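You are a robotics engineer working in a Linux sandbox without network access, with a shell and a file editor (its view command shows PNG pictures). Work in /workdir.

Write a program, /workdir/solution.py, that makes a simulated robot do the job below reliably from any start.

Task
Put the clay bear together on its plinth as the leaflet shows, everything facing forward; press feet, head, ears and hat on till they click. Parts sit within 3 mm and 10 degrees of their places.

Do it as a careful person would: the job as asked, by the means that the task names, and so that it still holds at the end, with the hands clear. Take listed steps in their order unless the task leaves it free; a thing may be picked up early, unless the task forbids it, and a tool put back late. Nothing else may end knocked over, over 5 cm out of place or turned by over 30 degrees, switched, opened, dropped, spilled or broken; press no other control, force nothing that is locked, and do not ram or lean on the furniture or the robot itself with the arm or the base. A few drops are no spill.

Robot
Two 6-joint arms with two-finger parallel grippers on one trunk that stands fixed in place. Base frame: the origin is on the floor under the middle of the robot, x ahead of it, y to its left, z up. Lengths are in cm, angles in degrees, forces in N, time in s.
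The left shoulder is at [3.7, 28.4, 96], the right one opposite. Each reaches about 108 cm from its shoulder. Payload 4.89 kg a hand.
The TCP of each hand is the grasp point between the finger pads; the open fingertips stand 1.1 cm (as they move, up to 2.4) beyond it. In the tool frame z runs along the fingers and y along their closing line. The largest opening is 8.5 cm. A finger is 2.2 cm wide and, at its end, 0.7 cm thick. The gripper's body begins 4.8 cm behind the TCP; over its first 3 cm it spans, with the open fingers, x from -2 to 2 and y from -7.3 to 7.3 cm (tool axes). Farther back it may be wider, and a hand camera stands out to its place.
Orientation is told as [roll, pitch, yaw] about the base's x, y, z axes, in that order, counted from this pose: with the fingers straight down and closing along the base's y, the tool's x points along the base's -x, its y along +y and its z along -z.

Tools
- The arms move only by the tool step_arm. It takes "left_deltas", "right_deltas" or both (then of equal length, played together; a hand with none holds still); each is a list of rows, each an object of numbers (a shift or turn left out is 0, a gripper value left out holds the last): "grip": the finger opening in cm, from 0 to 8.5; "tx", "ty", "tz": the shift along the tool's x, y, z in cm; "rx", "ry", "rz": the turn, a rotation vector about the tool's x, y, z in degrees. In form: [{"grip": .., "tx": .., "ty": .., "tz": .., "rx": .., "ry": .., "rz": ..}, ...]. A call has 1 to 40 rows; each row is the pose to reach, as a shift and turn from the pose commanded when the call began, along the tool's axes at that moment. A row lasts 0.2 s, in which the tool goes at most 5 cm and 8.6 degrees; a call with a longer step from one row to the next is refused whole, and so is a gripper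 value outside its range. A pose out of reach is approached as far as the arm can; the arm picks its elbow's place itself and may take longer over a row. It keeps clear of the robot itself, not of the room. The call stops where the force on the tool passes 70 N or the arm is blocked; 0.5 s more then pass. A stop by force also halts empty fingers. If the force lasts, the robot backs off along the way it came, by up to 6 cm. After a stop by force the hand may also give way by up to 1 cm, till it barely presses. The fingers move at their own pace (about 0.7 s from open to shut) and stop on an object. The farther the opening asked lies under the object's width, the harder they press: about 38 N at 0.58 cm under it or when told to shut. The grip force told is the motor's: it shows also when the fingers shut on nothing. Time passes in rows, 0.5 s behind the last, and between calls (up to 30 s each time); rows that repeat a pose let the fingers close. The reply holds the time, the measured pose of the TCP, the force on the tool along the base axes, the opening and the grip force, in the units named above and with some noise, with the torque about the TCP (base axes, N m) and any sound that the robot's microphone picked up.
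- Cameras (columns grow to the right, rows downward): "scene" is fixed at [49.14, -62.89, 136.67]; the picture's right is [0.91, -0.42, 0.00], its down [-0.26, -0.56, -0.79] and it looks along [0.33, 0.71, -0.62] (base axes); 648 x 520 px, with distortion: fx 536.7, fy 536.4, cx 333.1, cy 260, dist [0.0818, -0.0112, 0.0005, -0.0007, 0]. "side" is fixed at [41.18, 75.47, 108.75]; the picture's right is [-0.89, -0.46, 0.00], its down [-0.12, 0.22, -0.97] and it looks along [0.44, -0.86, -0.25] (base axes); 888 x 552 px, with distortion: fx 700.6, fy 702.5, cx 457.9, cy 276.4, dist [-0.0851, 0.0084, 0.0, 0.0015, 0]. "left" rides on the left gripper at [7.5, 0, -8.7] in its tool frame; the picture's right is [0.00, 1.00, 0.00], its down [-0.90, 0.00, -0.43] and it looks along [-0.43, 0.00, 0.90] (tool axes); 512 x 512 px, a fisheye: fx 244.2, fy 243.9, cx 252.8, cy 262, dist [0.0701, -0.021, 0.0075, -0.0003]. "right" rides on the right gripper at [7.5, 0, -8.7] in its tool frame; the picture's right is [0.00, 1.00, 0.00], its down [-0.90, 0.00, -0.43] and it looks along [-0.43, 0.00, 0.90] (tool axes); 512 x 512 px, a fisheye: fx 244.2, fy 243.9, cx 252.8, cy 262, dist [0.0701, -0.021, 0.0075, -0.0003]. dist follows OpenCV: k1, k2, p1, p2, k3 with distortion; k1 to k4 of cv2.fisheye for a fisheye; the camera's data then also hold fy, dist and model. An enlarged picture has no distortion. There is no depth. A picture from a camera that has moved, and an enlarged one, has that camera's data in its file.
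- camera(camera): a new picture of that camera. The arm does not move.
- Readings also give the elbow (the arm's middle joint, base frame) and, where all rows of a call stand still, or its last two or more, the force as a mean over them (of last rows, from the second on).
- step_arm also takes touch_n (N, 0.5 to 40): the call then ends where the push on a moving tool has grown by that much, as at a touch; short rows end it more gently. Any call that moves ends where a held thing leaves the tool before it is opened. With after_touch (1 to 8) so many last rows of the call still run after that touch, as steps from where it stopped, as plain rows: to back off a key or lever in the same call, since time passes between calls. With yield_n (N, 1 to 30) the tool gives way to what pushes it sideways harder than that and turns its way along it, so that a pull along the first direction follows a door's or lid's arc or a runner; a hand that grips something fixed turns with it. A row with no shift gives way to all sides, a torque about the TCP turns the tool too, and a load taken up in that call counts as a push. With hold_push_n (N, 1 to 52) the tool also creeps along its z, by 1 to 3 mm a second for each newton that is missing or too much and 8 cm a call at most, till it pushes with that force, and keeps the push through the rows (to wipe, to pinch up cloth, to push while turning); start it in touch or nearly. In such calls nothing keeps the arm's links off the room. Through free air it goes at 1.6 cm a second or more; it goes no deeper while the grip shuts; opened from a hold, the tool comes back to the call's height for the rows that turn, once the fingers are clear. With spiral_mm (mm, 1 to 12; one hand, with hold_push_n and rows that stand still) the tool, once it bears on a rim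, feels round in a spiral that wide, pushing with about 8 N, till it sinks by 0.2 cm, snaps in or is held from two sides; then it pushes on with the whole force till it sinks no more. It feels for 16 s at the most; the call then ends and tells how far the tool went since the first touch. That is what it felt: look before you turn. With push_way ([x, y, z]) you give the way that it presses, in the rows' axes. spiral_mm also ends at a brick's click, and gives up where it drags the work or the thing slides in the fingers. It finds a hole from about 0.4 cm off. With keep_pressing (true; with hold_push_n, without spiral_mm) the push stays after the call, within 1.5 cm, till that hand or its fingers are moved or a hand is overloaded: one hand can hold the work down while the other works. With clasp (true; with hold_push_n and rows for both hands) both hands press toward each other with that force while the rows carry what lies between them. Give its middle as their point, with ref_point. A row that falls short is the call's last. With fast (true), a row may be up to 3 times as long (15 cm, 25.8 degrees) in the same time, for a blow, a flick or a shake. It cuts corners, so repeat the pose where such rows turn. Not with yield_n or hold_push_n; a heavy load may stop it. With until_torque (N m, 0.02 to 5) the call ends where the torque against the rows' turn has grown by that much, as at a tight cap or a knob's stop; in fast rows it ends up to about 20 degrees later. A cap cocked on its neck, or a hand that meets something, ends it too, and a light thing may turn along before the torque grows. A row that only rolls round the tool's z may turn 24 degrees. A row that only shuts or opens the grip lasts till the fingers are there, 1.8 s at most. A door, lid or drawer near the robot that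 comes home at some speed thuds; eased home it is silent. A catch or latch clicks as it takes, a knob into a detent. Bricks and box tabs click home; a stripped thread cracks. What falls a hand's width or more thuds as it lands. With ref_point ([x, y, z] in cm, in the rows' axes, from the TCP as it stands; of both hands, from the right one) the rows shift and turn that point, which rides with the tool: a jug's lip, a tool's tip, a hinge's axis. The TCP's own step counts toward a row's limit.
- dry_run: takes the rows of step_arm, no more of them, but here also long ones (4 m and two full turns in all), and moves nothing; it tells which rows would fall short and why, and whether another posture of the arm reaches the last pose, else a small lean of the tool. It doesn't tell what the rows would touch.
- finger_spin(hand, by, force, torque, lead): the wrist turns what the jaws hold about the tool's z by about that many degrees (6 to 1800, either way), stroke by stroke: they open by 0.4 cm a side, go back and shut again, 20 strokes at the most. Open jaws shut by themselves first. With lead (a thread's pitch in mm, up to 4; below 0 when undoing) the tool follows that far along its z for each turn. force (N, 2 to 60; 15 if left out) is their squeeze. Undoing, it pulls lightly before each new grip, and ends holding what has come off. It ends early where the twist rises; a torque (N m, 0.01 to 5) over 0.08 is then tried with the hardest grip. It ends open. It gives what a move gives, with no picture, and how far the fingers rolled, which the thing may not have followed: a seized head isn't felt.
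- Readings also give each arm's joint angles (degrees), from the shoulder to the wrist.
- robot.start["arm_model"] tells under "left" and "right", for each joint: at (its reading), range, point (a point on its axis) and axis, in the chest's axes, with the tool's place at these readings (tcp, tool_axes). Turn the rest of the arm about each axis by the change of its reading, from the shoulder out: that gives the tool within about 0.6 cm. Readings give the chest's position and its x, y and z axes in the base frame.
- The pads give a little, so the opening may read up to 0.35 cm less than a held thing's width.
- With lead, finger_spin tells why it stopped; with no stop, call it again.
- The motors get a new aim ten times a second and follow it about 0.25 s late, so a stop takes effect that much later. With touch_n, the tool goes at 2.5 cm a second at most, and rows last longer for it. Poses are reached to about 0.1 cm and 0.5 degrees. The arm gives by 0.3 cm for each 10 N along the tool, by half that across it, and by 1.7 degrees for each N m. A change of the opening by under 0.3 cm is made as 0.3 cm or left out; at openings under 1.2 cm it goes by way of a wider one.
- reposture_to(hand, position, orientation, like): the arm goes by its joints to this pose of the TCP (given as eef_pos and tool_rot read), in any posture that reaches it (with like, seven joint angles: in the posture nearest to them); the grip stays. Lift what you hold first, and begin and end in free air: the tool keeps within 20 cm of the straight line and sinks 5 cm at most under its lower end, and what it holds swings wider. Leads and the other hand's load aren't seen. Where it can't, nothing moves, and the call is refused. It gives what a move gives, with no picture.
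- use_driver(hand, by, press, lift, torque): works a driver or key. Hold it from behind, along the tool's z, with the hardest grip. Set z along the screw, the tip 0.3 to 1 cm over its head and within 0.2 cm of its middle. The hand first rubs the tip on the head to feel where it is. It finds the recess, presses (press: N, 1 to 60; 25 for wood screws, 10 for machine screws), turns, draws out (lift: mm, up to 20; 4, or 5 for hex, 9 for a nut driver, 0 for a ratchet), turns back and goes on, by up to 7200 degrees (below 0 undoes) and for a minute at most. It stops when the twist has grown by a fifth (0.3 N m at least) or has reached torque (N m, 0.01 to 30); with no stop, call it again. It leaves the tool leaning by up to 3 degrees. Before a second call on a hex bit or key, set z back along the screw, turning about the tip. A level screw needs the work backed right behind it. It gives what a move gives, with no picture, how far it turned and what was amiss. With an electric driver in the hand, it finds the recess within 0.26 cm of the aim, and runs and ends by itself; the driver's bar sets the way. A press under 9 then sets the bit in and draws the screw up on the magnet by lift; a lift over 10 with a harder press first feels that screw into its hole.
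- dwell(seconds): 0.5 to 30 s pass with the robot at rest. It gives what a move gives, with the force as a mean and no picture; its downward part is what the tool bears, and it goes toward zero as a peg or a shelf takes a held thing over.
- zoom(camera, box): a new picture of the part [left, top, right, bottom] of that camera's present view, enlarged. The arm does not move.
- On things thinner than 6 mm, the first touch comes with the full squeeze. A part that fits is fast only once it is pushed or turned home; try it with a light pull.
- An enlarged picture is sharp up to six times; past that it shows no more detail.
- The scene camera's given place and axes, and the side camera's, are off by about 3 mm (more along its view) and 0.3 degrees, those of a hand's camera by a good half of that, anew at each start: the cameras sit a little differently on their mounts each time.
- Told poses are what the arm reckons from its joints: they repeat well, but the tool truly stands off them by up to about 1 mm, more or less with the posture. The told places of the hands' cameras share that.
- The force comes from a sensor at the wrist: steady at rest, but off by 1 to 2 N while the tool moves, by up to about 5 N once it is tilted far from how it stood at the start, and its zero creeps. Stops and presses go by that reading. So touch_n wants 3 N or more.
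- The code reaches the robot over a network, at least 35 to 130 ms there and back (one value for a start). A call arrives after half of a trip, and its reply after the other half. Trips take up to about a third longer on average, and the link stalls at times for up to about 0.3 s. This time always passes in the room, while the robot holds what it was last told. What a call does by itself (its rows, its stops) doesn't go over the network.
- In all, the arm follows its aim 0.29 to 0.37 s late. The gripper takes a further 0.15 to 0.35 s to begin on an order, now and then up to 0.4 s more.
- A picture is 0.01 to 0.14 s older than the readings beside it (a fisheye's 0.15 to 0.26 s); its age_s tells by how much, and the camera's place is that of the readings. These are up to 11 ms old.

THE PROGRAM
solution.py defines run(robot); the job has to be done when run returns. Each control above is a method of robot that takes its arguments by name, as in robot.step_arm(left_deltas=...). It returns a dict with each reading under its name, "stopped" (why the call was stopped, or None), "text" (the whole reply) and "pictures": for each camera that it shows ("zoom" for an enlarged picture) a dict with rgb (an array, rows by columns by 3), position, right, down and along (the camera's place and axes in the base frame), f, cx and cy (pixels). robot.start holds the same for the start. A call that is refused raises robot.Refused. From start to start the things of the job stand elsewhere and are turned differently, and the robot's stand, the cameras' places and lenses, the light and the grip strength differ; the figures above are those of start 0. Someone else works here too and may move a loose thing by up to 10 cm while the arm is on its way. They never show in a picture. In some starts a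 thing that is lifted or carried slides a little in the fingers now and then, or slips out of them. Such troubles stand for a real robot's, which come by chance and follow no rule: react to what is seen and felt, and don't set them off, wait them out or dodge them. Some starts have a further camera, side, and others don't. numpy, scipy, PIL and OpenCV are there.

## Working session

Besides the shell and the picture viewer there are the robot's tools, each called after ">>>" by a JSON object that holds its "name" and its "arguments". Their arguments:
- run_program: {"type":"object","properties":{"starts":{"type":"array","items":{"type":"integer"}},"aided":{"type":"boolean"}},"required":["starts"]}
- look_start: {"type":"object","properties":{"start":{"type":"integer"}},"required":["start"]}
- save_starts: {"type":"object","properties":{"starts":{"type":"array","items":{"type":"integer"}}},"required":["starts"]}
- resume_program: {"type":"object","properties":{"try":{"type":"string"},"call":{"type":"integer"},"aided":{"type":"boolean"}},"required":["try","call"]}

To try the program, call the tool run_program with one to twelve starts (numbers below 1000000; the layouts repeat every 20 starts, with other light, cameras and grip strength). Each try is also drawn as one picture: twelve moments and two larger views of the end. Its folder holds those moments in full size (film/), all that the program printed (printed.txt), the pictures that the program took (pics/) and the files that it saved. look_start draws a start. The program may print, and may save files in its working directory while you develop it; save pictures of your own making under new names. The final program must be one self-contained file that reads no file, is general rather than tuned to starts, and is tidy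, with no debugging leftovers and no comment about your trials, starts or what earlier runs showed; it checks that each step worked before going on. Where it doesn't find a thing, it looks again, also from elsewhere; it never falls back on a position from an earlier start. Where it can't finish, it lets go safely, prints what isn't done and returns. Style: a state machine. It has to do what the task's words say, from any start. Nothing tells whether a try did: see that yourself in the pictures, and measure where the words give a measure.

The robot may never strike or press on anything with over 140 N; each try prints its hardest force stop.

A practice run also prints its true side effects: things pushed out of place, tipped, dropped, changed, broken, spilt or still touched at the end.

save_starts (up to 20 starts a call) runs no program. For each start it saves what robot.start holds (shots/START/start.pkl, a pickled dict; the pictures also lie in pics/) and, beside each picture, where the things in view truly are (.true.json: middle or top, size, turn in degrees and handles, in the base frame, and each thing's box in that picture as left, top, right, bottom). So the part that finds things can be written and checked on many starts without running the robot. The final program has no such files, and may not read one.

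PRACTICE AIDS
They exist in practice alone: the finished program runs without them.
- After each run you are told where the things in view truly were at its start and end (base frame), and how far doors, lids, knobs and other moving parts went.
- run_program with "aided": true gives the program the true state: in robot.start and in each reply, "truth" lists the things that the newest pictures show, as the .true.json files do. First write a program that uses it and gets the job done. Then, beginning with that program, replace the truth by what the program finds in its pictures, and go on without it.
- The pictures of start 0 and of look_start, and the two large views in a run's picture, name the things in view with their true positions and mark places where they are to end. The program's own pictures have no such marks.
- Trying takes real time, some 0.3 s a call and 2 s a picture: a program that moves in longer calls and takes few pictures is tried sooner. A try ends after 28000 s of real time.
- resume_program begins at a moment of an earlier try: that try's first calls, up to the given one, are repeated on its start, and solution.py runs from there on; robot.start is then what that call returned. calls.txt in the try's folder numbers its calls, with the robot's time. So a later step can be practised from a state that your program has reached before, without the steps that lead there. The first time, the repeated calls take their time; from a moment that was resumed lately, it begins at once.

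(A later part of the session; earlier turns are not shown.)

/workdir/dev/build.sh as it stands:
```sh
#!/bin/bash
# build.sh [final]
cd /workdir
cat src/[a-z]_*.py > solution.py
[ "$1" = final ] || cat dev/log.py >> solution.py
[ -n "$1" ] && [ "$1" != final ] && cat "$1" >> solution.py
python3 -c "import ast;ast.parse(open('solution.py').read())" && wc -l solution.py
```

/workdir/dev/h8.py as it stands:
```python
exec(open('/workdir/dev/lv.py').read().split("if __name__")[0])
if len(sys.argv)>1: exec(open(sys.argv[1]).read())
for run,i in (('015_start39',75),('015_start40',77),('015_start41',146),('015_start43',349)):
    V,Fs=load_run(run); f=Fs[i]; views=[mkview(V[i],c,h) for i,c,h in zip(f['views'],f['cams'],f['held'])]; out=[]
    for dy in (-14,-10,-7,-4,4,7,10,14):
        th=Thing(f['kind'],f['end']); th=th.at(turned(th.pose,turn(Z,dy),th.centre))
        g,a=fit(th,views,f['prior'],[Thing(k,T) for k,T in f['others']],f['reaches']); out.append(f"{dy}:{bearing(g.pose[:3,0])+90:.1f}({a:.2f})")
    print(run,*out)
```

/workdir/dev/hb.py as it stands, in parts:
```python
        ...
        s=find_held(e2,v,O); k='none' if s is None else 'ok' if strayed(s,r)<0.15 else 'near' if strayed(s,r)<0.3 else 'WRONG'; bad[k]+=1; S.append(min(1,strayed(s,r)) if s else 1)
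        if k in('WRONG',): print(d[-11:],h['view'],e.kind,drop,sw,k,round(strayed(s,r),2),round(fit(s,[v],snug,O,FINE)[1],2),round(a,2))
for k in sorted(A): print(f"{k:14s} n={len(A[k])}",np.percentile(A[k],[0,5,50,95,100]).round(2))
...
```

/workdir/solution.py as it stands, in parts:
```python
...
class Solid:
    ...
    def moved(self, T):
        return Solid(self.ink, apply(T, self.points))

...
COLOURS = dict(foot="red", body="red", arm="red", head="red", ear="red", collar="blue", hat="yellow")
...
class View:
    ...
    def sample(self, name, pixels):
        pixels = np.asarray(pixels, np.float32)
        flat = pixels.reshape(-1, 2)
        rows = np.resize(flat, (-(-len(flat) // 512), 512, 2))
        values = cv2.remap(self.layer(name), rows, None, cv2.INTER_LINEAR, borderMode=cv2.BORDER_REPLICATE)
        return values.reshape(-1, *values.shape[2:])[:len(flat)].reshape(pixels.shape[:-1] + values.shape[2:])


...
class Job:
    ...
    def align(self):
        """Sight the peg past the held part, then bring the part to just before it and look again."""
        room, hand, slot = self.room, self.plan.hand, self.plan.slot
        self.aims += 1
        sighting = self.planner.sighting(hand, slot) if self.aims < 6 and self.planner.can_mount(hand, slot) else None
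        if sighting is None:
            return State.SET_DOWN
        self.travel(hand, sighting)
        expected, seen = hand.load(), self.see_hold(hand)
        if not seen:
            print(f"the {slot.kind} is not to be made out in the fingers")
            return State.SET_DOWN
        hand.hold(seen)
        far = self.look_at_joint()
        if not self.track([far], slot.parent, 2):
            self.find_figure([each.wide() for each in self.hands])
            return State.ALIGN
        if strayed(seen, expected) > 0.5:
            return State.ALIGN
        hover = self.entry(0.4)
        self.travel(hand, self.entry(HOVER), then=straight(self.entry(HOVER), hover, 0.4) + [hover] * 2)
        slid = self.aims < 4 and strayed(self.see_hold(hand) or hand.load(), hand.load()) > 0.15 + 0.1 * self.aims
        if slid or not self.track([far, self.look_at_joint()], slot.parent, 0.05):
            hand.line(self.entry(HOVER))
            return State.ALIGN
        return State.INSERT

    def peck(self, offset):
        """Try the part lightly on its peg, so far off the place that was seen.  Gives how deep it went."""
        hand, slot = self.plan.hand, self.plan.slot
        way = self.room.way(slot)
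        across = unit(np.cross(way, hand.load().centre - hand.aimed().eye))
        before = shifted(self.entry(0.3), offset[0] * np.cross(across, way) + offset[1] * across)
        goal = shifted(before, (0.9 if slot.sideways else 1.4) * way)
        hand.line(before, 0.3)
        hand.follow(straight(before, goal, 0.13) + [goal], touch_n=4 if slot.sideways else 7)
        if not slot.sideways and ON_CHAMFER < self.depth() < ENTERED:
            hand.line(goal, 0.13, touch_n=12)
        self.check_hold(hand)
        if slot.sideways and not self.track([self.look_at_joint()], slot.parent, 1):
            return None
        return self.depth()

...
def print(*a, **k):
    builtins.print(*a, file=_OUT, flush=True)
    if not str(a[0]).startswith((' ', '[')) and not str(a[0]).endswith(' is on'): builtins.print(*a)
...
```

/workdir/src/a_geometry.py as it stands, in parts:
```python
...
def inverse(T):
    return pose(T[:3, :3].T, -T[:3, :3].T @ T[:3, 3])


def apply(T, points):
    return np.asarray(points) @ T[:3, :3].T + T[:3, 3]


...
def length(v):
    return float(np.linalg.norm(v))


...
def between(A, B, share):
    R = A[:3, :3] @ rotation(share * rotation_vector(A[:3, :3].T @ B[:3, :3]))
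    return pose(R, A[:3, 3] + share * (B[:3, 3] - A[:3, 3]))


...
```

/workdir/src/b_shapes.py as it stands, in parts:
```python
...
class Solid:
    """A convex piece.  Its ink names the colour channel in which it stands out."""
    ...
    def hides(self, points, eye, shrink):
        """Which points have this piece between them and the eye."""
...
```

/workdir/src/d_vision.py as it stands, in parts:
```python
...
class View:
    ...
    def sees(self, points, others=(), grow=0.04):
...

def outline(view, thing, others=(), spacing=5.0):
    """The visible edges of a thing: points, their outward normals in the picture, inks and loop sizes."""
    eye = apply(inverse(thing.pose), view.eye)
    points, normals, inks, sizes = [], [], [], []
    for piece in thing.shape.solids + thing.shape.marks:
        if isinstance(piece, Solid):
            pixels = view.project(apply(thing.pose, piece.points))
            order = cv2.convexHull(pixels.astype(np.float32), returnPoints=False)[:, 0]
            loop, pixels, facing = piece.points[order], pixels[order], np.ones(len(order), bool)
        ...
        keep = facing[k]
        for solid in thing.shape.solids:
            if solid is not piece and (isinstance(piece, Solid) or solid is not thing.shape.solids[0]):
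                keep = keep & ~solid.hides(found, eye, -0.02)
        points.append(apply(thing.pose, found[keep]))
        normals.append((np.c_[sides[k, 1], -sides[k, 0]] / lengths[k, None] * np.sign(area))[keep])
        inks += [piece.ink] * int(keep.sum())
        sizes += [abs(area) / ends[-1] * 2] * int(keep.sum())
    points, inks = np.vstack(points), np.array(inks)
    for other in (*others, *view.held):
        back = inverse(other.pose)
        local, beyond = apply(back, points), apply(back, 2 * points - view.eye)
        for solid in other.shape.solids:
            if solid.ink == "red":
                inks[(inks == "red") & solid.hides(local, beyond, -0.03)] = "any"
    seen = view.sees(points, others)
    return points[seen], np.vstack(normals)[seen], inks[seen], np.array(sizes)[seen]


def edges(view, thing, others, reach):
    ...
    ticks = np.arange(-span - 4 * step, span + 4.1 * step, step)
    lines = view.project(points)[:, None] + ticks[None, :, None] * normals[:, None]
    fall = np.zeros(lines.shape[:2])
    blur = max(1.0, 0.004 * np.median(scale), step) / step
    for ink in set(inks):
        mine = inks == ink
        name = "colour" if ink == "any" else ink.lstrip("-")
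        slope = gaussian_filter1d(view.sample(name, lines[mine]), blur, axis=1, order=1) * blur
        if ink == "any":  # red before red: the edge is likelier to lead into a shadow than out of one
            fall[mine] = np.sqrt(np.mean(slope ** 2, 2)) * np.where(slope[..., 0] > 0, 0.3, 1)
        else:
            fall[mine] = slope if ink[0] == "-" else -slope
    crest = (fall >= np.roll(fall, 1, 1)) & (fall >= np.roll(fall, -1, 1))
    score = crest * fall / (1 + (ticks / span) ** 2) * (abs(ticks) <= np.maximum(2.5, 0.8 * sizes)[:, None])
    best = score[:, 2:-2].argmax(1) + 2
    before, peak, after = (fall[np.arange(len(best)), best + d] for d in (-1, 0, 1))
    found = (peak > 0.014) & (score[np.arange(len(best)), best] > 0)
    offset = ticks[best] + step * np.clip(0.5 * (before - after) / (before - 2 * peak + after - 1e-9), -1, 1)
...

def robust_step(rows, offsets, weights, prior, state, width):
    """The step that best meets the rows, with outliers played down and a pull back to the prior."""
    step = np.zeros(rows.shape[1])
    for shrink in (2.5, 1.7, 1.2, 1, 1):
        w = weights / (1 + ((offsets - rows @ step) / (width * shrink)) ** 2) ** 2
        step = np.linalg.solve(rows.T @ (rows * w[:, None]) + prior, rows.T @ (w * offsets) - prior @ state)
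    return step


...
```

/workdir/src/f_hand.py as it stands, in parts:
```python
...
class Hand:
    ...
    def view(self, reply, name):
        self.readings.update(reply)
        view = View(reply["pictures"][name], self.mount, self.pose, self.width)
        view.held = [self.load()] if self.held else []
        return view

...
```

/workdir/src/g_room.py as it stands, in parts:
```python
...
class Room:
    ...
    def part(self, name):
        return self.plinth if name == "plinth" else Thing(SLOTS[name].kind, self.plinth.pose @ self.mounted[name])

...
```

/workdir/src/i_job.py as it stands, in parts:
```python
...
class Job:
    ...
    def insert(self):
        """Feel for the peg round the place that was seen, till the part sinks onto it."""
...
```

```bash
cd /workdir && export OMP_NUM_THREADS=1 && python3 - <<'E'
import sys; sys.path.insert(0,'/workdir/dev'); from ed import F
F('b').rep('dowels = [Solid("any", peg','dowels = [Solid("light", peg').rep('if dowels or solid.ink != "any"]','if dowels or solid.ink != "light"]')
E
sed -n 125,178p src/b_shapes.py | grep -n '"light"' | cut -c1-140
cat > /tmp/p/L.py <<'E'
s=open('/workdir/src/d_vision.py').read(); s=s[s.index('def outline'):s.index('def robust_step')]
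exec(s.replace('] = "any"','] = "light"').replace('np.array(inks)','np.array(inks,"U8")').replace(" * np.where(slope[..., 0] > 0, 0.3, 1)",""))
E
python3 dev/h8.py
(python3 dev/mb.py "015_start[45]*"; python3 dev/hb.py "015_start4[0-4]*" | grep "^right\|^{") > /tmp/o1 & (python3 dev/mb.py "015_start[45]*" /tmp/p/L.py; python3 dev/hb.py "015_start4[0-4]*" /tmp/p/L.py | grep "^right\|^{") > /tmp/o2; wait; cat /tmp/o1 /tmp/o2
```

```text
6:                   + [Solid("light", peg(0.28, FOOT_PEG_HEIGHT) + (s * FOOT_PEG[0], FOOT_PEG[1], PLINTH_TOP))
17:    dowels = [Solid("light", peg(0.28, DOWEL_END - 2.75) @ turn(Y, 90 * s).T + (2.75 * s, 0, DOWEL_Z)) for s in (-1, 1)]
015_start39 -14:-0.3(0.79) -10:-0.3(0.81) -7:-0.3(0.80) -4:-0.3(0.79) 4:-0.2(0.79) 7:-0.2(0.80) 10:-0.2(0.79) 14:6.8(0.44)
015_start40 -14:0.7(0.82) -10:0.7(0.82) -7:0.7(0.81) -4:0.7(0.81) 4:0.8(0.81) 7:0.8(0.81) 10:0.8(0.81) 14:4.8(0.64)
015_start41 -14:-5.9(0.41) -10:-5.7(0.42) -7:0.3(0.77) -4:0.3(0.77) 4:0.3(0.77) 7:0.3(0.77) 10:1.2(0.62) 14:7.7(0.40)
015_start43 -14:-0.5(0.72) -10:-0.5(0.72) -7:-0.4(0.72) -4:-0.4(0.72) 4:-0.4(0.72) 7:-0.4(0.72) 10:-0.4(0.72) 14:-0.4(0.75)
inspect arm     60 yaw [0.3 0.8 1.3] pos [0.1  0.2  0.25] a [0.56 0.79 0.87]
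inspect body    18 yaw [0.4 0.7 0.7] pos [0.13 0.23 0.26] a [0.72 0.73 0.79]
inspect collar  18 yaw [0.2 0.4 0.7] pos [0.08 0.13 0.14] a [0.8  0.81 0.83]
inspect ear     36 yaw [0.7 2.9 5.7] pos [0.16 0.2  0.41] a [0.59 0.69 0.79]
inspect foot    36 yaw [0.3 0.8 3.5] pos [0.13 0.2  0.23] a [0.76 0.82 0.87]
inspect head    18 yaw [0.2 0.6 0.6] pos [0.11 0.17 0.18] a [0.85 0.85 0.89]
review arm      84 yaw [0.4 1.2 2. ] pos [0.12 0.17 0.18] a [0.83 0.84 0.88]
review ear      84 yaw [0.7 1.7 2.5] pos [0.12 0.16 0.18] a [0.81 0.85 0.9 ]
review foot     84 yaw [0.2 0.4 0.8] pos [0.11 0.15 0.15] a [0.82 0.84 0.87]
right arm      n=20 [0.57 0.64 0.71 0.8  0.81]
right body     n=19 [0.44 0.44 0.66 0.73 0.76]
right collar   n=12 [0.58 0.59 0.71 0.74 0.74]
right ear      n=35 [0.36 0.52 0.67 0.9  0.91]
right foot     n=20 [0.68 0.7  0.8  0.88 0.92]
right hat      n=15 [0.48 0.51 0.7  0.89 0.89]
right head     n=11 [0.78 0.79 0.84 0.88 0.89]
{'WRONG': 25, 'ok': 70, 'near': 37} mean 0.195 70
inspect arm     60 yaw [0.3 0.8 1.3] pos [0.09 0.2  0.25] a [0.56 0.73 0.86]
inspect body    18 yaw [0.4 0.7 0.7] pos [0.13 0.23 0.26] a [0.72 0.73 0.79]
inspect collar  18 yaw [0.2 0.4 0.7] pos [0.08 0.13 0.14] a [0.8  0.81 0.83]
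inspect ear     36 yaw [1.  3.9 6.7] pos [0.15 0.2  0.41] a [0.48 0.57 0.77]
inspect foot    36 yaw [0.3 0.8 3.5] pos [0.13 0.2  0.23] a [0.76 0.82 0.87]
inspect head    18 yaw [0.2 0.6 0.7] pos [0.11 0.17 0.18] a [0.83 0.84 0.87]
review arm      84 yaw [0.5 0.9 2. ] pos [0.11 0.16 0.19] a [0.79 0.82 0.86]
review ear      84 yaw [0.8 1.7 2.5] pos [0.12 0.16 0.18] a [0.78 0.82 0.86]
review foot     84 yaw [0.2 0.4 0.8] pos [0.11 0.15 0.16] a [0.82 0.84 0.87]
right arm      n=20 [0.54 0.59 0.69 0.79 0.81]
right body     n=19 [0.44 0.44 0.66 0.73 0.76]
right collar   n=12 [0.58 0.59 0.71 0.74 0.74]
right ear      n=35 [0.29 0.36 0.65 0.9  0.91]
right foot     n=20 [0.68 0.7  0.8  0.88 0.92]
right hat      n=15 [0.48 0.51 0.7  0.89 0.89]
right head     n=11 [0.78 0.79 0.84 0.88 0.89]
{'WRONG': 24, 'ok': 70, 'near': 38} mean 0.188 67
```

```bash
cd /workdir && export OMP_NUM_THREADS=1 && sed -n '/def hides/,/^$/p' src/b_shapes.py; python3 - <<'E'
import sys; sys.path.insert(0,'/workdir/dev'); from ed import F
F('d').rep('''        if ink == "any":  # red before red: the edge is likelier to lead into a shadow than out of one
            fall[mine] = np.sqrt(np.mean(slope ** 2, 2)) * np.where(slope[..., 0] > 0, 0.3, 1)''','''        if ink == "any":
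            fall[mine] = np.sqrt(np.mean(slope ** 2, 2))''').between('    points, inks = np.vstack(points), np.array(inks)\n','    seen = view.sees(points, others)','''    points, inks = np.vstack(points), np.array(inks, object)
    rays = (points - view.eye) / length(thing.centre - view.eye)
    red = inks == "red"
    # Before something red, a red edge may go either way; close before it, it leads into a shadow.
    for (depth, ink), other in itertools.product(((30, "any"), (1.5, "light")), (*others, *view.held)):
        back = inverse(other.pose)
        for solid in other.shape.solids:
            if solid.ink == "red":
                inks[red & solid.hides(apply(back, points), apply(back, points + depth * rays), -0.03)] = ink
''')
E
sed -n '/points, inks = np.vstack/,/return/p' src/d_vision.py | tail -4
(python3 dev/mb.py "015_start[45]*") > /tmp/o1 & (python3 dev/hb.py "015_start4[0-4]*" | grep "^right\|^{") > /tmp/o2; wait; cat /tmp/o1 /tmp/o2
```

```text
    def hides(self, points, eye, shrink):
        """Which points have this piece between them and the eye."""
        rays = eye - points
        off = np.linalg.norm(np.cross(self.centre - points, rays), axis=1)
        near = off < (self.radius + 0.1) * np.linalg.norm(rays, axis=1)
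        hidden = np.zeros(len(points), bool)
        if near.any():
            height = points[near] @ self.planes[:, :3].T + self.planes[:, 3] + shrink
            rate = rays[near] @ self.planes[:, :3].T + 1e-12
            meet = -height / rate
            hidden[near] = np.where(rate < 0, meet, 0).max(1) < np.where(rate > 0, meet, 1).min(1)
        return hidden

            if solid.ink == "red":
                inks[red & solid.hides(apply(back, points), apply(back, points + depth * rays), -0.03)] = ink
    seen = view.sees(points, others)
    return points[seen], np.vstack(normals)[seen], inks[seen], np.array(sizes)[seen]
inspect arm     60 yaw [0.3 0.8 1.3] pos [0.09 0.2  0.25] a [0.56 0.73 0.86]
inspect body    18 yaw [0.4 0.7 0.7] pos [0.13 0.23 0.26] a [0.72 0.73 0.79]
inspect collar  18 yaw [0.2 0.4 0.7] pos [0.08 0.13 0.14] a [0.8  0.81 0.83]
inspect ear     36 yaw [0.7 3.7 6.4] pos [0.16 0.2  0.41] a [0.55 0.63 0.77]
inspect foot    36 yaw [0.3 0.8 3.5] pos [0.13 0.2  0.23] a [0.76 0.82 0.87]
inspect head    18 yaw [0.2 0.6 0.6] pos [0.11 0.17 0.18] a [0.85 0.86 0.89]
review arm      84 yaw [0.5 0.9 2. ] pos [0.11 0.16 0.19] a [0.79 0.82 0.86]
review ear      84 yaw [0.8 1.8 2.6] pos [0.12 0.16 0.18] a [0.78 0.82 0.86]
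review foot     84 yaw [0.2 0.4 0.8] pos [0.11 0.15 0.15] a [0.82 0.84 0.87]
right arm      n=20 [0.61 0.65 0.72 0.82 0.83]
right body     n=19 [0.44 0.44 0.66 0.74 0.76]
right collar   n=12 [0.58 0.59 0.71 0.74 0.74]
right ear      n=35 [0.38 0.57 0.71 0.9  0.91]
right foot     n=20 [0.68 0.7  0.82 0.88 0.92]
right hat      n=15 [0.48 0.51 0.7  0.89 0.89]
right head     n=11 [0.79 0.79 0.84 0.88 0.89]
{'near': 36, 'WRONG': 25, 'ok': 71} mean 0.197 64
```

```bash
cd /workdir && export OMP_NUM_THREADS=1 && sed -i 's/round(strayed(s,r),2),round(fit(s/((s.centre-r.centre)@axes).round(2),(np.degrees(rotation_vector(s.pose@inverse(r.pose)))@axes).round(),round(fit(s/; s/print(d\[-11:\],h\[.view.\],e.kind,drop/print(d[-2:],h["view"],e.kind,drop/' dev/hb.py; python3 dev/hb.py "015_start4[0-4]*" | grep "WRONG\|plain" | sed 's/WRONG//'
```

```text
40 38 foot 1.0 0  [ 0.12 -0.01 -0.24] [ 0.  8. -1.] 0.76 0.71
40 90 ear 1.0 0  [ 0.03 -0.   -0.09] [-0.  8. -0.] 0.72 0.69
40 110 hat 1.0 0  [ 0.12 -0.   -0.15] [-0. -1. 12.] 0.75 0.7
41 86 ear 0.5 0  [ 0.06  0.01 -0.05] [-0.  0. 12.] 0.63 0.55
41 90 ear 1.6 0  [ 0.13 -0.   -0.17] [-0. -3. -1.] 0.62 0.58
41 92 ear 1.6 0  [ 0.13  0.01 -0.18] [ 0.  2. -1.] 0.4 0.38
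41 100 ear 0.5 12  [ 0.1 -0.  -0.1] [3. 0. 6.] 0.87 0.64
015_start41 106 ear plain 0.14 0.69
41 106 ear 1.6 0  [ 0.15  0.   -0.17] [ 0. -5.  1.] 0.62 0.69
41 108 ear 1.0 0  [ 0.05 -0.   -0.1 ] [ 0.  6. -0.] 0.69 0.67
41 111 ear 1.0 0  [ 0.12  0.   -0.15] [-0. -4. -0.] 0.75 0.74
41 113 ear 0.5 -20  [-0.   -0.01 -0.06] [ 0. 11.  0.] 0.9 0.83
41 118 hat 0.25 12  [-0.06 -0.   -0.21] [ -0. -12.  -0.] 0.77 0.88
42 89 ear 0.5 0  [ 0.19  0.   -0.38] [ 0.  0. -1.] 0.69 0.67
015_start42 106 ear plain 0.63 0.68
42 106 ear 0.25 0  [ 0.   -0.   -0.03] [-0. 12. -0.] 0.84 0.68
42 111 hat 0.5 -20  [-0.12  0.   -0.45] [-0. 19.  1.] 0.59 0.66
015_start43 42 body plain 0.41 0.44
43 42 body 0.5 12  [ 0.04  0.02 -0.06] [-2. -0. -7.] 0.64 0.44
015_start43 45 body plain 0.43 0.45
43 45 body 0.5 -20  [ 0.05  0.01 -0.06] [-2. -0. -7.] 0.66 0.45
015_start43 48 body plain 0.41 0.45
43 48 body 1.0 0  [ 0.04  0.01 -0.06] [-2.  0. -7.] 0.65 0.45
015_start43 52 body plain 0.4 0.45
43 52 body 0.25 12  [ 0.04  0.01 -0.05] [-2. -0. -7.] 0.68 0.45
015_start43 55 body plain 0.41 0.44
43 55 body 0.5 -20  [ 0.02  0.01 -0.02] [-2.  0. -7.] 0.67 0.44
43 107 ear 0.5 0  [ 0.22  0.01 -0.32] [0. 0. 0.] 0.64 0.65
43 109 ear 0.5 -20  [ 0.    0.04 -0.04] [-1. 21.  6.] 0.62 0.63
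44 38 foot 1.6 0  [ 0.11 -0.   -0.19] [ 0.  4. -0.] 0.77 0.77
44 40 foot 1.6 0  [ 0.11 -0.   -0.19] [ 0.  4. -0.] 0.72 0.7
44 94 ear 1.0 0  [ 0.07 -0.   -0.33] [ 0. -0.  0.] 0.87 0.9
{'near': 36, '': 25, 'ok': 71} mean 0.197 64
```

```bash
cd /workdir && python3 - <<'E'
import sys; sys.path.insert(0,'/workdir/dev'); from ed import F
F('i').rep('''        if doubt.guess:
            doubt.at = doubt.guess.centre
''','''        if doubt.guess and any(length(part.centre - doubt.guess.centre) < 1.5 for part in room.loose):
            return True  # it is a part that is known already
        if doubt.guess:
            doubt.at = doubt.guess.centre
''')
E
cat src/a_geometry.py src/b_shapes.py
```

```text
"""Put the clay bear together on its plinth, in the order of the leaflet.

Every part has a measured 3D shape.  Its pose, on the table, in the fingers or on
the figure, comes from fitting that shape's outline to the hand cameras' pictures.
A planner picks the arm, the grip and a free way; a state machine runs the steps.

Lengths are in cm, angles in degrees unless a name says otherwise, poses are 4x4.
A part's own frame has x across, -y to its front and z up from its underside.
"""
import copy
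import itertools
from collections import Counter
from dataclasses import dataclass, field
from enum import Enum

import cv2
import numpy as np
from scipy.linalg import block_diag
from scipy.ndimage import gaussian_filter1d
from scipy.spatial import ConvexHull
from scipy.spatial.distance import cdist
from scipy.spatial.transform import Rotation

# ------------------------------------------------------------------ geometry

X, Y, Z = np.eye(3)


def rotation(vector_rad):
    return cv2.Rodrigues(np.asarray(vector_rad, float))[0]


def rotation_vector(R):
    return Rotation.from_matrix(R[:3, :3]).as_rotvec()


def turn(axis, degrees):
    return rotation(np.radians(degrees) * np.asarray(axis, float))


def pose(R=None, at=(0, 0, 0)):
    T = np.eye(4)
    if R is not None:
        T[:3, :3] = R
    T[:3, 3] = at
    return T


def inverse(T):
    return pose(T[:3, :3].T, -T[:3, :3].T @ T[:3, 3])


def apply(T, points):
    return np.asarray(points) @ T[:3, :3].T + T[:3, 3]


def shifted(T, by):
    return pose(T[:3, :3], T[:3, 3] + by)


def backed(T, cm):
    """A pose of the tool, drawn back along its fingers."""
    return shifted(T, -cm * T[:3, 2])


def turned(T, R, about):
    return pose(R @ T[:3, :3], about + R @ (T[:3, 3] - about))


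def length(v):
    return float(np.linalg.norm(v))


def unit(v):
    return np.asarray(v, float) / (length(v) + 1e-12)


def angle(a, b):
    return float(np.degrees(np.arccos(np.clip(unit(a) @ unit(b), -1, 1))))


def twist(A, B):
    """The angle of the turn that takes pose A to pose B."""
    return float(np.degrees(np.arccos(np.clip((np.sum(A[:3, :3] * B[:3, :3]) - 1) / 2, -1, 1))))


def aligning(a, b):
    """The shortest turn that takes direction a to direction b."""
    return turn(unit(np.cross(a, b)), angle(a, b))


def between(A, B, share):
    R = A[:3, :3] @ rotation(share * rotation_vector(A[:3, :3].T @ B[:3, :3]))
    return pose(R, A[:3, 3] + share * (B[:3, 3] - A[:3, 3]))


def distance(A, B):
    return length(A[:3, 3] - B[:3, 3])


def straight(A, B, cm):
    """The poses on the line from A to B, at most so many cm apart."""
    n = int(max(distance(A, B) / cm, twist(A, B) / 5)) + 1
    return [between(A, B, (i + 1) / n) for i in range(n)]


def heading(degrees):
    return turn(Z, degrees)[:, 0]


def bearing(v):
    return float(np.degrees(np.arctan2(v[1], v[0])))


# -------------------------------------------------------------------- shapes

class Solid:
    """A convex piece.  Its ink names the colour channel in which it stands out."""

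    def __init__(self, ink, points):
        self.ink, self.points = ink, np.asarray(points, float)
        self.planes = np.unique(ConvexHull(self.points).equations.round(5), axis=0)
        self.centre = (self.points.min(0) + self.points.max(0)) / 2
        self.radius = float(np.linalg.norm(self.points - self.centre, axis=1).max())

    def moved(self, T):
        return Solid(self.ink, apply(T, self.points))

    def hides(self, points, eye, shrink):
        """Which points have this piece between them and the eye."""
        rays = eye - points
        off = np.linalg.norm(np.cross(self.centre - points, rays), axis=1)
        near = off < (self.radius + 0.1) * np.linalg.norm(rays, axis=1)
        hidden = np.zeros(len(points), bool)
        if near.any():
            height = points[near] @ self.planes[:, :3].T + self.planes[:, 3] + shrink
            rate = rays[near] @ self.planes[:, :3].T + 1e-12
            meet = -height / rate
            hidden[near] = np.where(rate < 0, meet, 0).max(1) < np.where(rate > 0, meet, 1).min(1)
        return hidden

    def skin(self, step):
        """Points spread over the surface, about a step apart."""
        corners = self.points[ConvexHull(self.points).simplices]
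        found = []
        for a, b, c in corners:
            n = int(max(length(b - a), length(c - a), length(c - b)) / step * 1.5) + 1
            i, j = np.triu_indices(n + 1)
            found.append(a + np.outer(i, b - a) / n + np.outer(n - j, c - a) / n)
        found = np.vstack(found)
        return found[np.unique((found / step).round(), axis=0, return_index=True)[1]]


@dataclass
class Mark:
    """A painted patch or the mouth of a hole: its rim, and points inside with their areas."""
    ink: str
    painted: bool
    rim: np.ndarray
    rim_normals: np.ndarray
    inside: np.ndarray
    inside_normals: np.ndarray
    areas: np.ndarray


class Shape:
    def __init__(self, solids, marks=(), step=0.25):
        self.solids, self.marks = solids, list(marks)
        self.points = np.vstack([s.points for s in solids])
        self.centre = (self.points.min(0) + self.points.max(0)) / 2
        self.radius = float(np.linalg.norm(self.points - self.centre, axis=1).max())
        self.skin = np.vstack([s.skin(step) for s in solids])
        self.corners = self.points[ConvexHull(self.points).vertices]
        self.sparse = self.skin[np.unique((self.skin / 0.9).round(), axis=0, return_index=True)[1]]

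    def plain(self, dowels):
        """The shape without its paint, and with or without its dowels."""
        shape = copy.copy(self)
        shape.solids = [solid for solid in self.solids if dowels or solid.ink != "light"]
        shape.marks = [mark for mark in self.marks if not mark.painted]
        return shape


def oval(a, b, power, sides):
    t = np.arange(sides) * 2 * np.pi / sides
    r = (abs(np.cos(t)) ** power + abs(np.sin(t)) ** power) ** (-1 / power)
    return np.c_[a * r * np.cos(t), b * r * np.sin(t)]


def loft(a, b, power, profile, sides=40):
    """A rounded-oval section, scaled at each height as the profile's (z, scale) pairs say."""
    section = oval(a, b, power, sides)
    return np.vstack([np.c_[section * scale, np.full(sides, z)] for z, scale in profile])


def block(centre, half, yaw=0):
    return np.array(list(itertools.product((-1, 1), repeat=3))) * half @ turn(Z, yaw).T + centre


def peg(radius, height):
    return loft(radius, radius, 2, [(0, 1), (height - 0.08, 1), (height, 1 - 0.06 / radius)], 20)


def patch(solid, facing, across, z, half_across, half_z, painted=True):
    """An elliptic mark on the side of the solid that faces this way."""
    facing = np.asarray(facing, float)
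    side = abs(np.cross(Z, facing))
    planes = solid.planes[solid.planes[:, :3] @ facing > 0.01]

    def onto(flat):
        base = np.outer(flat[:, 0] + across, side) + np.outer(flat[:, 1] + z, Z)
        out = -(base @ planes[:, :3].T + planes[:, 3]) / (planes[:, :3] @ facing)
        return base + np.outer(out.min(1) + 0.012, facing), planes[out.argmin(1), :3]

    rim = oval(half_across, half_z, 2, 28)
    inside, normals = onto(np.vstack([rim[::2] * 0.8, rim[::3] * 0.5, rim[::7] * 0.2]))
    areas = np.pi * half_across * half_z / len(inside) / np.maximum(normals @ facing, 0.4)
    return Mark("-red", painted, *onto(rim), inside, normals, areas)


def mouth(ink, outline, z, facing):
    """The mouth of a hole in a flat top or underside."""
    rim = np.c_[outline, np.full(len(outline), z)]
    normals = np.tile(facing, (len(rim), 1))
    areas = np.full(len(rim), ConvexHull(outline).volume / len(rim))
    return Mark(ink, False, rim, normals, rim * (0.6, 0.6, 1), normals, areas)


PLINTH_RADIUS, PLINTH_TOP, POST_TOP, POST_Y = 6.4, 1.8, 10.3, 0.4
FOOT_PEG, FOOT_PEG_HEIGHT = (2.2, -3.92), 0.72
BODY_HEIGHT, BODY_SIDE, DOWEL_Z, DOWEL_END = 5.6, 2.8, 4.1, 4.8
ARM_HOLE_Z, ARM_HALF = 2.8, 0.7
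COLLAR_HEIGHT, HEAD_HEIGHT, HEAD_PEG_X, HEAD_PEG_HEIGHT = 0.9, 4.6, 2.1, 0.69
LEAFLET_HALF, LEAFLET_SLOPE = 21, np.array([0, 13.5, 26.45])


def make_shapes():
    square = np.array([(-0.48, -0.48), (0.48, -0.48), (0.48, 0.48), (-0.48, 0.48)])
    post = np.vstack([block((0, POST_Y, z), (half, half, 0))
                      for z, half in ((PLINTH_TOP, 0.45), (POST_TOP - 0.2, 0.45), (POST_TOP, 0.31))])
    disc = loft(PLINTH_RADIUS, PLINTH_RADIUS, 2,
                [(0, 0.975), (0.16, 1), (PLINTH_TOP - 0.16, 1), (PLINTH_TOP, 0.975)], 80)
    plinth = Shape([Solid("-light", disc), Solid("any", post)]
                   + [Solid("light", peg(0.28, FOOT_PEG_HEIGHT) + (s * FOOT_PEG[0], FOOT_PEG[1], PLINTH_TOP))
                      for s in (-1, 1)], step=0.35)

    lump = Solid("red", loft(1.3, 1.6, 2.38, [
        (0, 0.9), (0.08, 0.965), (0.21, 1), (0.95, 1), (1.2, 0.977), (1.45, 0.9), (1.65, 0.776),
        (1.8, 0.626), (1.9, 0.47), (1.96, 0.31), (2, 0.08)]))
    foot = Shape([lump], [patch(lump, -Y, 0, 0.61, 0.505, 0.365), patch(lump, -Y, 0, 1.315, 0.18, 0.19),
                          patch(lump, -Y, -0.54, 1.165, 0.18, 0.19), patch(lump, -Y, 0.54, 1.165, 0.18, 0.19),
                          mouth("-red", oval(0.31, 0.31, 2, 20), 0, -Z)])

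    trunk = Solid("red", loft(BODY_SIDE, 2.4, 2.32, [(0, 0.825), (1, 1), (4.63, 0.993), (BODY_HEIGHT, 0.757)], 56))
    dowels = [Solid("light", peg(0.28, DOWEL_END - 2.75) @ turn(Y, 90 * s).T + (2.75 * s, 0, DOWEL_Z)) for s in (-1, 1)]
    body = Shape([trunk] + dowels, [patch(trunk, -Y, 0, 2.555, 2.015, 2.07),
                                    mouth("-red", square, BODY_HEIGHT, Z), mouth("-red", square, 0, -Z)], step=0.3)

    limb = Solid("red", loft(0.71, 1.15, 2.97, [
        (0, 0.8), (0.1, 0.95), (0.3, 0.995), (0.6, 1), (3, 0.92), (3.3, 0.885), (3.55, 0.783),
        (3.75, 0.616), (3.85, 0.46), (3.9, 0.22)]))
    arm = Shape([limb], [patch(limb, s * X, 0, 0.91, 0.6, 0.57) for s in (-1, 1)]
                + [patch(limb, s * X, 0, ARM_HOLE_Z, 0.355, 0.355, painted=False) for s in (-1, 1)])

    ring = loft(2.1, 2.1, 2, [(0, 0.94), (0.13, 1), (0.77, 1), (COLLAR_HEIGHT, 0.94)], 56)
    collar = Shape([Solid("blue", ring), Solid("yellow", block((0, -2.56, 0.45), (0.31, 0.39, 0.25)))]
                   + [Solid("blue", block((0.93 * s, -2.33, 0.45), (0.57, 0.4, 0.38), -5.4 * s)) for s in (-1, 1)],
                   [mouth("-blue", square, COLLAR_HEIGHT, Z), mouth("-blue", square, 0, -Z)])

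    skull = Solid("red", loft(3.5, 2.3, 2.8, [
        (0, 0.635), (0.04, 0.724), (0.16, 0.815), (0.36, 0.892), (0.61, 0.95), (0.9, 0.987), (1.22, 1),
        (3.76, 1), (3.99, 0.992), (4.19, 0.97), (4.36, 0.934), (4.49, 0.886), (4.57, 0.83), (HEAD_HEIGHT, 0.764)], 56))
    head = Shape([skull] + [Solid("-red", peg(0.25, HEAD_PEG_HEIGHT) + (s * HEAD_PEG_X, 0, HEAD_HEIGHT))
                            for s in (-1, 0, 1)],
                 [patch(skull, -Y, 1.31 * s, 2.75, 0.745, 0.47) for s in (-1, 1)]
                 + [patch(skull, -Y, 2.025 * s, 1.61, 0.49, 0.39) for s in (-1, 1)]
                 + [mouth("-red", square, 0, -Z)], step=0.3)

    lobe = Solid("red", loft(0.985, 0.67, 2.47, [
        (0, 0.935), (0.95, 1), (1.25, 0.975), (1.5, 0.875), (1.68, 0.742), (1.83, 0.563), (1.93, 0.37), (1.98, 0.17)]))
    ear = Shape([lobe], [patch(lobe, s * Y, 0, 0.945, 0.54, 0.558) for s in (-1, 1)]
                + [mouth("-red", oval(0.28, 0.28, 2, 20), 0, -Z)], step=0.2)

    t = np.linspace(0.15, np.pi - 0.15, 8)
    hat = Shape([Solid("yellow", loft(0.9, 0.9, 2, [(0, 1), (1.03, 1), (3.05, 0.195)], 36)),
                 Solid("-yellow", loft(0.415, 0.415, 2, np.c_[3.3 - 0.415 * np.cos(t), np.sin(t)], 16))],
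                [mouth("-yellow", oval(0.28, 0.28, 2, 20), 0, -Z)], step=0.2)

    board = block((0, 0.1, 0), (LEAFLET_HALF, 0.1, 0))
    leaflet = Shape([Solid("any", np.vstack([board, board + LEAFLET_SLOPE]))], step=1.2)
    return dict(plinth=plinth, foot=foot, body=body, arm=arm, collar=collar, head=head, ear=ear, hat=hat,
                leaflet=leaflet)


SHAPES = make_shapes()


@dataclass(eq=False)
class Thing:
    kind: str
    pose: np.ndarray
    shape: Shape = None
    sure: bool = False

    def __post_init__(self):
        self.shape = self.shape or SHAPES[self.kind]

    @property
    def centre(self):
        return apply(self.pose, self.shape.centre)

    @property
    def corners(self):
        return apply(self.pose, self.shape.corners)

    def at(self, T):
        return Thing(self.kind, T, self.shape, self.sure)


def strayed(a, b):
    """How far apart two poses of a part are, with 20 degrees counting as a cm."""
    return length(a.centre - b.centre) + twist(a.pose, b.pose) / 20


def without(things, one):
    return [thing for thing in things if thing is not one]


@dataclass(frozen=True, eq=False)
class Slot:
    """A peg on a parent: its root, the way a part goes onto it, its length, and the mouth of the part's hole."""
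    name: str
    kind: str
    parent: str
    root: tuple
    way: np.ndarray
    travel: float
    clicks: bool
    mouth: tuple = (0, 0, 0)

    @property
    def seat(self):
        return pose(None, np.subtract(self.root, self.mouth))

    @property
    def on_post(self):
        return self.root[:2] == (0, POST_Y)

    @property
    def sideways(self):
        return self.way @ Z > -0.5

    @property
    def tip(self):
        return self.root - self.travel * self.way


def leaflet_steps():
    """The slots in the leaflet's order.  Left and right are the bear's own."""
    sides = (("left", 1), ("right", -1))

    def on_post(kind, z, clicks=False):
        return [Slot(kind, kind, "plinth", (0, POST_Y, z), -Z, POST_TOP - z, clicks)]

    def on_head(name, kind, x):
        return Slot(name, kind, "head", (x, 0, HEAD_HEIGHT), -Z, HEAD_PEG_HEIGHT, True)

    return ([Slot(side + " foot", "foot", "plinth", (s * FOOT_PEG[0], FOOT_PEG[1], PLINTH_TOP), -Z,
                  FOOT_PEG_HEIGHT, True) for side, s in sides]
            + on_post("body", PLINTH_TOP)
            + [Slot(side + " arm", "arm", "body", (s * BODY_SIDE, 0, DOWEL_Z), -s * X, DOWEL_END - BODY_SIDE,
                    False, (-s * ARM_HALF, 0, ARM_HOLE_Z)) for side, s in sides]
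            + on_post("collar", PLINTH_TOP + BODY_HEIGHT)
            + on_post("head", PLINTH_TOP + BODY_HEIGHT + COLLAR_HEIGHT, clicks=True)
            + [on_head(side + " ear", "ear", s * HEAD_PEG_X) for side, s in sides]
            + [on_head("hat", "hat", 0)])


SLOTS = {slot.name: slot for slot in leaflet_steps()}
COLOURS = dict(foot="red", body="red", arm="red", head="red", ear="red", collar="blue", hat="yellow")
FRONTED = ("foot", "body", "head")

# The directions in a part that can point down when it lies about, the likeliest first.
HAT_FLANK = turn(X, 12) @ Y
RESTS = dict(foot=(-Z, Z, X, -X, Y, -Y), body=(-Z, Z, Y, -Y), arm=(-Z, X, Y), head=(-Z, Y, -Y, X, -X, Z),
             ear=(-Y, -Z, X), collar=(-Z,), hat=(HAT_FLANK, Y, -Z))

# Those on which it is safe to lay it down.
STEADY = dict(foot=(-Z, X, -X), body=(-Z, Y, -Y), arm=(-Z, X), head=(-Z, Y, -Y), ear=(-Z, -Y), collar=(-Z,),
              hat=(-Z, HAT_FLANK))

# The turns that leave a part looking the same.
HALF_TURN = pose(turn(Z, 180))
SYMMETRIES = {kind: [np.eye(4)] for kind in COLOURS}
SYMMETRIES["arm"] = [np.eye(4), HALF_TURN]
SYMMETRIES["hat"] = [pose(turn(Z, a)) for a in range(0, 360, 90)]

# How a part can be held: the closing axis, the width, and the heights on its axis that the pads should cover.
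GRIPS = dict(foot=[(X, 2.6, (0.5, 0.75, 0.95)), (Y, 3.2, (0.5, 0.75, 0.95))],
             body=[(Y, 4.8, (3.1, 3.8, 4.5)), (X, 5.6, (1.4, 2.0, 2.6))],
             arm=[(Y, 2.25, (1.8, 2.3, 2.8)), (X, 1.4, (1.8, 2.3, 2.8))],
             collar=[(heading(yaw), 4.2, (0.45, 0.6, 0.75)) for yaw in (0, 15, -15, 30, -30)],
             head=[(Y, 4.6, (2.2, 2.9, 3.6)), (X, 7.0, (1.8, 2.5, 3.2))],
             ear=[(Y, 1.34, (0.85, 1.0, 1.15)), (X, 1.97, (0.85, 1.0, 1.15))],
             hat=[(X, 1.8, (0.5, 0.75, 1.0))])


def resting(kind, down, yaw, x, y, level):
    """A part that lies on a level with this direction of it down and its middle over x, y."""
    shape = SHAPES[kind]
    R = turn(Z, yaw) @ (turn(X, 180) if down @ Z > 0.99 else aligning(down, -Z))
    middle = R @ shape.centre
    return Thing(kind, pose(R, (x - middle[0], y - middle[1], level - (shape.corners @ R[2]).min())))


def settled(thing, level):
    """A part that is let go on a level, once it has tipped onto its nearest side."""
    down = min(RESTS.get(thing.kind, [-Z]), key=lambda down: thing.pose[2, :3] @ down)
    pivot = thing.corners[thing.corners[:, 2].argmin()]
    thing = thing.at(turned(thing.pose, aligning(thing.pose[:3, :3] @ down, -Z), pivot))
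    return thing.at(shifted(thing.pose, (level - thing.corners[:, 2].min()) * Z))
```

```bash
cd /workdir && cat src/c_robot_model.py && dev/build.sh final && awk 'length>120{print FILENAME": "FNR": "$0}' src/*.py; python3 - <<'E'
import ast,re,collections
s=open('/workdir/solution.py').read(); t=ast.parse(s)
words=collections.Counter(re.findall(r'\w+',s))
names=set()
for n in ast.walk(t):
    if isinstance(n,(ast.FunctionDef,ast.ClassDef)): names.add(n.name)
    if isinstance(n,ast.Name) and isinstance(n.ctx,ast.Store): names.add(n.id)
    if isinstance(n,ast.Attribute) and isinstance(n.ctx,ast.Store): names.add(n.attr)
    if isinstance(n,ast.alias): names.add(n.asname or n.name)
print([n for n in names if words[n]<2])
for f in ast.walk(t):
    if isinstance(f,ast.FunctionDef):
        loads={n.id for n in ast.walk(f) if isinstance(n,ast.Name) and isinstance(n.ctx,ast.Load)}
        st={n.id for n in ast.walk(f) if isinstance(n,ast.Name) and isinstance(n.ctx,ast.Store)}|{a.arg for a in f.args.args}
        u=st-loads-{'_','self'}
        if u: print(f.name,u)
E
python3 -m pyflakes solution.py 2>&1 | head
```

```text
# ------------------------------------------------------- the robot's own build

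FINGERS_DOWN = np.diag([-1.0, 1.0, -1.0])
LENS = pose(turn(Y, -25.49) @ np.array([[0, -1, 0], [1, 0, 0], [0, 0, 1.0]]), (7.5, 0, -8.73))
WIDEST, PAD_HALF, PAD_LENGTH = 8.5, 1.1, 3.75


def fingertip(width):
    """How far the fingertips stand beyond the TCP at this opening."""
    return float(np.sqrt(5.7 ** 2 - (width / 2 - 0.57) ** 2) - 3.26)


def hand_boxes(width):
    """The hand as boxes in the tool frame: low and high corners.  The first four are the fingers."""
    h, tip = width / 2, fingertip(width)
    root = tip - PAD_LENGTH
    paired = [(PAD_HALF, h, h + 0.7, root, tip),
              (0.75, h + 0.7, h + 1.35, root, tip - 0.6),
              (1.5, h, h + 3.3, tip - 5.6, root),
              (1.95, min(h, 0.4 + 0.6 * h), min(h + 4.6, 7.5), -4.8, max(tip - 4.6, -4.7))]
    boxes = [((-x, min(s * y0, s * y1), z0), (x, max(s * y0, s * y1), z1))
             for x, y0, y1, z0, z1 in paired for s in (-1, 1)]
    boxes += [((-2, -7.4, -9.4), (2, 7.4, -4.8)), ((-3.8, -3.8, -30), (3.8, 3.8, -10)),
              ((-5.5, -1.5, -12.2), (-2, 1.5, -8.3)), ((3.7, -1.5, -12.9), (9.9, 1.5, -8.3))]
    return np.array(boxes).transpose(1, 0, 2)


def tool_pose(reading, side):
    roll, pitch, yaw = reading[side + "_tool_rot"]
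    return pose(turn(Z, yaw) @ turn(Y, pitch) @ turn(X, roll) @ FINGERS_DOWN, reading[side + "_eef_pos"])


class Kinematics:
    """One arm with its elbow up and its wrist unflipped.  The right arm is the left one mirrored."""

    def __init__(self, start, side):
        model = start["arm_model"][side]
        used = [0, 1, 3, 4, 5, 6]
        self.mirror = np.array([1, 1 if side == "left" else -1, 1.0])
        p = (np.array(model["point"])[used] + start["chest position"]) * self.mirror
        tcp = (np.array(model["tcp"]) + start["chest position"]) * self.mirror
        across, axis5, axis6 = (np.array(model["axis"][i]) * self.mirror for i in (1, 5, 6))
        wrist = p[5] + axis6 * ((p[4] - p[5]) @ axis6)
        flat = np.eye(3) - np.outer(across, across)
        self.base = p[0]
        self.upper, self.fore = length(flat @ (p[2] - p[0])), length(flat @ (p[3] - p[2]))
        self.aside = abs((wrist - p[0]) @ across)
        self.link, self.tool = abs((wrist - p[4]) @ axis5), length(tcp - wrist)
        self.limits = np.array(model["range"], float)[used] + [
            (5, -5), (5, -5), (12, -8), (5, -5), (0, 0), (4, -4)]
        self.limits[4] = (14, 164)

    def frames(self, q):
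        """The elbow, the forearm's end, the two wrist centres and the tool's axes, for the left arm."""
        R1 = turn(Z, -q[0])
        elbow = self.base + self.upper * (R1 @ turn(Y, q[1]))[:, 2]
        end = elbow + self.fore * (R1 @ turn(Y, q[1] + q[2]))[:, 2]
        R4 = R1 @ turn(Y, q[1] + q[2] - q[3])
        first = end - self.aside * R1[:, 1]
        R = R4 @ turn(X, q[4] - 90) @ turn(Z, q[5]) @ FINGERS_DOWN
        return elbow, end, first, first + self.link * R4[:, 0], R

    def forward(self, q):
        *_, wrist, R = self.frames(q)
        return pose(self.mirror[:, None] * R * self.mirror, (wrist + self.tool * R[:, 2]) * self.mirror)

    def bones(self, q):
        """The forearm and the wrist housings as balls: centres and radii."""
        elbow, end, first, wrist, _ = self.frames(q)
        rods = [(elbow, end, 7, 5.5), (end, first, 4, 5.0), (first - 0.2 * (wrist - first), wrist, 4, 4.6)]
        centres = np.vstack([np.linspace(a, b, n) for a, b, n, _ in rods]) * self.mirror
        return centres, np.concatenate([np.full(n, r) for _, _, n, r in rods])

    def solve(self, T, strict=True):
        """The joint angles for a pose of the tool, or None when it is out of reach."""
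        R = self.mirror[:, None] * T[:3, :3] * self.mirror
        wrist = T[:3, 3] * self.mirror - self.tool * R[:, 2] - self.base
        far = np.hypot(wrist[0], wrist[1])
        if far < self.aside + 5:
            return None
        q1 = -bearing(wrist) - np.degrees(np.arcsin(self.aside / far))
        R1 = turn(Z, -q1)
        way = R1.T @ R[:, 2]
        q5 = 90 + np.degrees(np.arcsin(np.clip(way[1], -1, 1)))
        pitch = np.degrees(np.arctan2(-way[0], -way[2]))
        R4 = R1 @ turn(Y, pitch)
        q6 = bearing(((R4 @ turn(X, q5 - 90)).T @ R @ FINGERS_DOWN)[:, 0])
        out, _, up = R1.T @ (wrist - self.link * R4[:, 0])
        bend = (out ** 2 + up ** 2 - self.upper ** 2 - self.fore ** 2) / (2 * self.upper * self.fore)
        if strict and abs(bend) > 1:
            return None
        q3 = np.arccos(np.clip(bend, -1, 1))
        q2 = np.degrees(np.arctan2(out, up) - np.arctan2(self.fore * np.sin(q3), self.upper + self.fore * np.cos(q3)))
        q = np.array([q1, q2, np.degrees(q3), q2 + np.degrees(q3) - pitch, q5, q6])
        if strict and ((q < self.limits[:, 0]) | (q > self.limits[:, 1])).any():
            return None
        return q


2180 solution.py
src/d_vision.py: 92:                 "red": lambda: r - 1.3 * g, "blue": lambda: (b - r) / 2, "yellow": lambda: g - b, "light": lambda: (r + g) / 2,
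src/e_finding.py: 19:             shade, wood, red = (view.sample(name, pixels).reshape(score.shape) for name in ("shade", "is wood", "is red"))
src/g_room.py: 53:         return [kind for kind in todo - Counter(part.kind for part in self.loose if part.sure) if COLOURS[kind] == colour]
src/h_planner.py: 316:                 in_view = view.sees((tip - 0.1 * way)[None], figure)[0] + view.sees(halo).mean() + view.sees(points).mean()
src/i_job.py: 424:         """Gives whether a part stays as it is.  One that does not sit right, and can be moved, counts as loose again."""
['insert', 'choose', 'survey', 'examine', 'align', 'tamp', 'set_down', 'inspect', 'approach', 'finish', 'review', 'recover', '__post_init__']
align {'room'}
python3.13: No module named pyflakes
```

```bash
cd /workdir && python3 - <<'E'
import sys; sys.path.insert(0,'/workdir/dev'); from ed import F
F('d').rep('''"yellow": lambda: g - b, "light": lambda: (r + g) / 2,
                "shade"''','''"yellow": lambda: g - b,
                "light": lambda: (r + g) / 2, "shade"''').rep("(-(-len(flat) // 512), 512, 2)","(len(flat) // 512 + 1, 512, 2)")
F('e').rep('''            shade, wood, red = (view.sample(name, pixels).reshape(score.shape) for name in ("shade", "is wood", "is red"))''','''            shade, wood, red = (view.sample(name, pixels).reshape(score.shape)
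                                for name in ("shade", "is wood", "is red"))''')
F('g').rep('''        return [kind for kind in todo - Counter(part.kind for part in self.loose if part.sure) if COLOURS[kind] == colour]''','''        found = Counter(part.kind for part in self.loose if part.sure)
        return [kind for kind in todo - found if COLOURS[kind] == colour]''')
F('h').rep('''                in_view = view.sees((tip - 0.1 * way)[None], figure)[0] + view.sees(halo).mean() + view.sees(points).mean()''','''                in_view = view.sees((tip - 0.1 * way)[None], figure)[0] + view.sees(halo).mean() \\
                    + view.sees(points).mean()''')
F('i').rep('"""Gives whether a part stays as it is.  One that does not sit right, and can be moved, counts as loose again."""','"""Gives whether a part stays as it is.  One that sits badly, and can be moved, counts as loose again."""').rep('''        room, hand, slot = self.room, self.plan.hand, self.plan.slot
        self.aims += 1''','''        hand, slot = self.plan.hand, self.plan.slot
        self.aims += 1''')
F('b').rep('''    def moved(self, T):
        return Solid(self.ink, apply(T, self.points))

''','')
E
dev/build.sh final; awk 'length>120{print FILENAME": "FNR": "$0}' src/*.py; python3 - <<'E'
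import ast
t=ast.parse(open('/workdir/solution.py').read())
defs=set(); loads=set()
for n in ast.walk(t):
    if isinstance(n,(ast.FunctionDef,ast.ClassDef)): defs.add(n.name)
    if isinstance(n,ast.Name): (defs if isinstance(n.ctx,ast.Store) else loads).add(n.id)
    if isinstance(n,ast.Attribute): (defs if isinstance(n.ctx,ast.Store) else loads).add(n.attr)
    if isinstance(n,ast.alias): defs.add(n.asname or n.name)
print(defs-loads)
E
grep -n "\.moved" solution.py; tail -c 200 src/e_finding.py | cat -A | tail -4; grep -n -A1 -B3 "^# ---" solution.py | head -30; OMP_NUM_THREADS=1 python3 dev/ib.py "015*" | tail -8
```

```text
2180 solution.py
{'tamp', '__post_init__', 'survey', 'review', '_', 'insert', 'press', 'examine', 'set_down', 'finish', '__init__', 'recover', 'align', 'approach', 'choose', 'inspect'}
            seen, score = other, agreement - 0.025 * size$
    return seen if fit(seen, [view], snug, others, FINE[:1])[1] > POOR else None$
$
$
21-from scipy.spatial.distance import cdist
22-from scipy.spatial.transform import Rotation
23-
24:# ------------------------------------------------------------------ geometry
25-
--
112-    return float(np.degrees(np.arctan2(v[1], v[0])))
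113-
114-
115:# -------------------------------------------------------------------- shapes
116-
--
418-    return thing.at(shifted(thing.pose, (level - thing.corners[:, 2].min()) * Z))
419-
420-
421:# ------------------------------------------------------- the robot's own build
422-
--
517-        return q
518-
519-
520:# -------------------------------------------------------------------- vision
521-
--
816-    return unpacked()
817-
818-
819:# ------------------------------------------------------------- finding things
820-
--
start39 [14, 15] [] unsure WRONG foot [ 75.978 -15.005  74.218] 90 -53 | bear foot [75.9, -15.0, 74.5] 0 -59.0
start39 [21] [] unsure WRONG head [ 60.68  -33.526  75.918] 0 -83 | bear head [60.8, -33.8, 76.1] 0 97.0
start39 [21] [] unsure WRONG head [ 60.808 -33.857  76.075] 0 -83 | bear head [60.8, -33.8, 76.1] 0 97.0
start41 [4] [] unsure WRONG body [57.232 16.2   75.796] 179 -61 | bear body [57.2, 15.8, 76.3] 0 -59.0
{'sure right': 107, 'unsure right': 11, 'unsure WRONG': 4, 'ghost none': 10} 14
```

```bash
cd /workdir && dev/build.sh
```

```text
2272 solution.py
```

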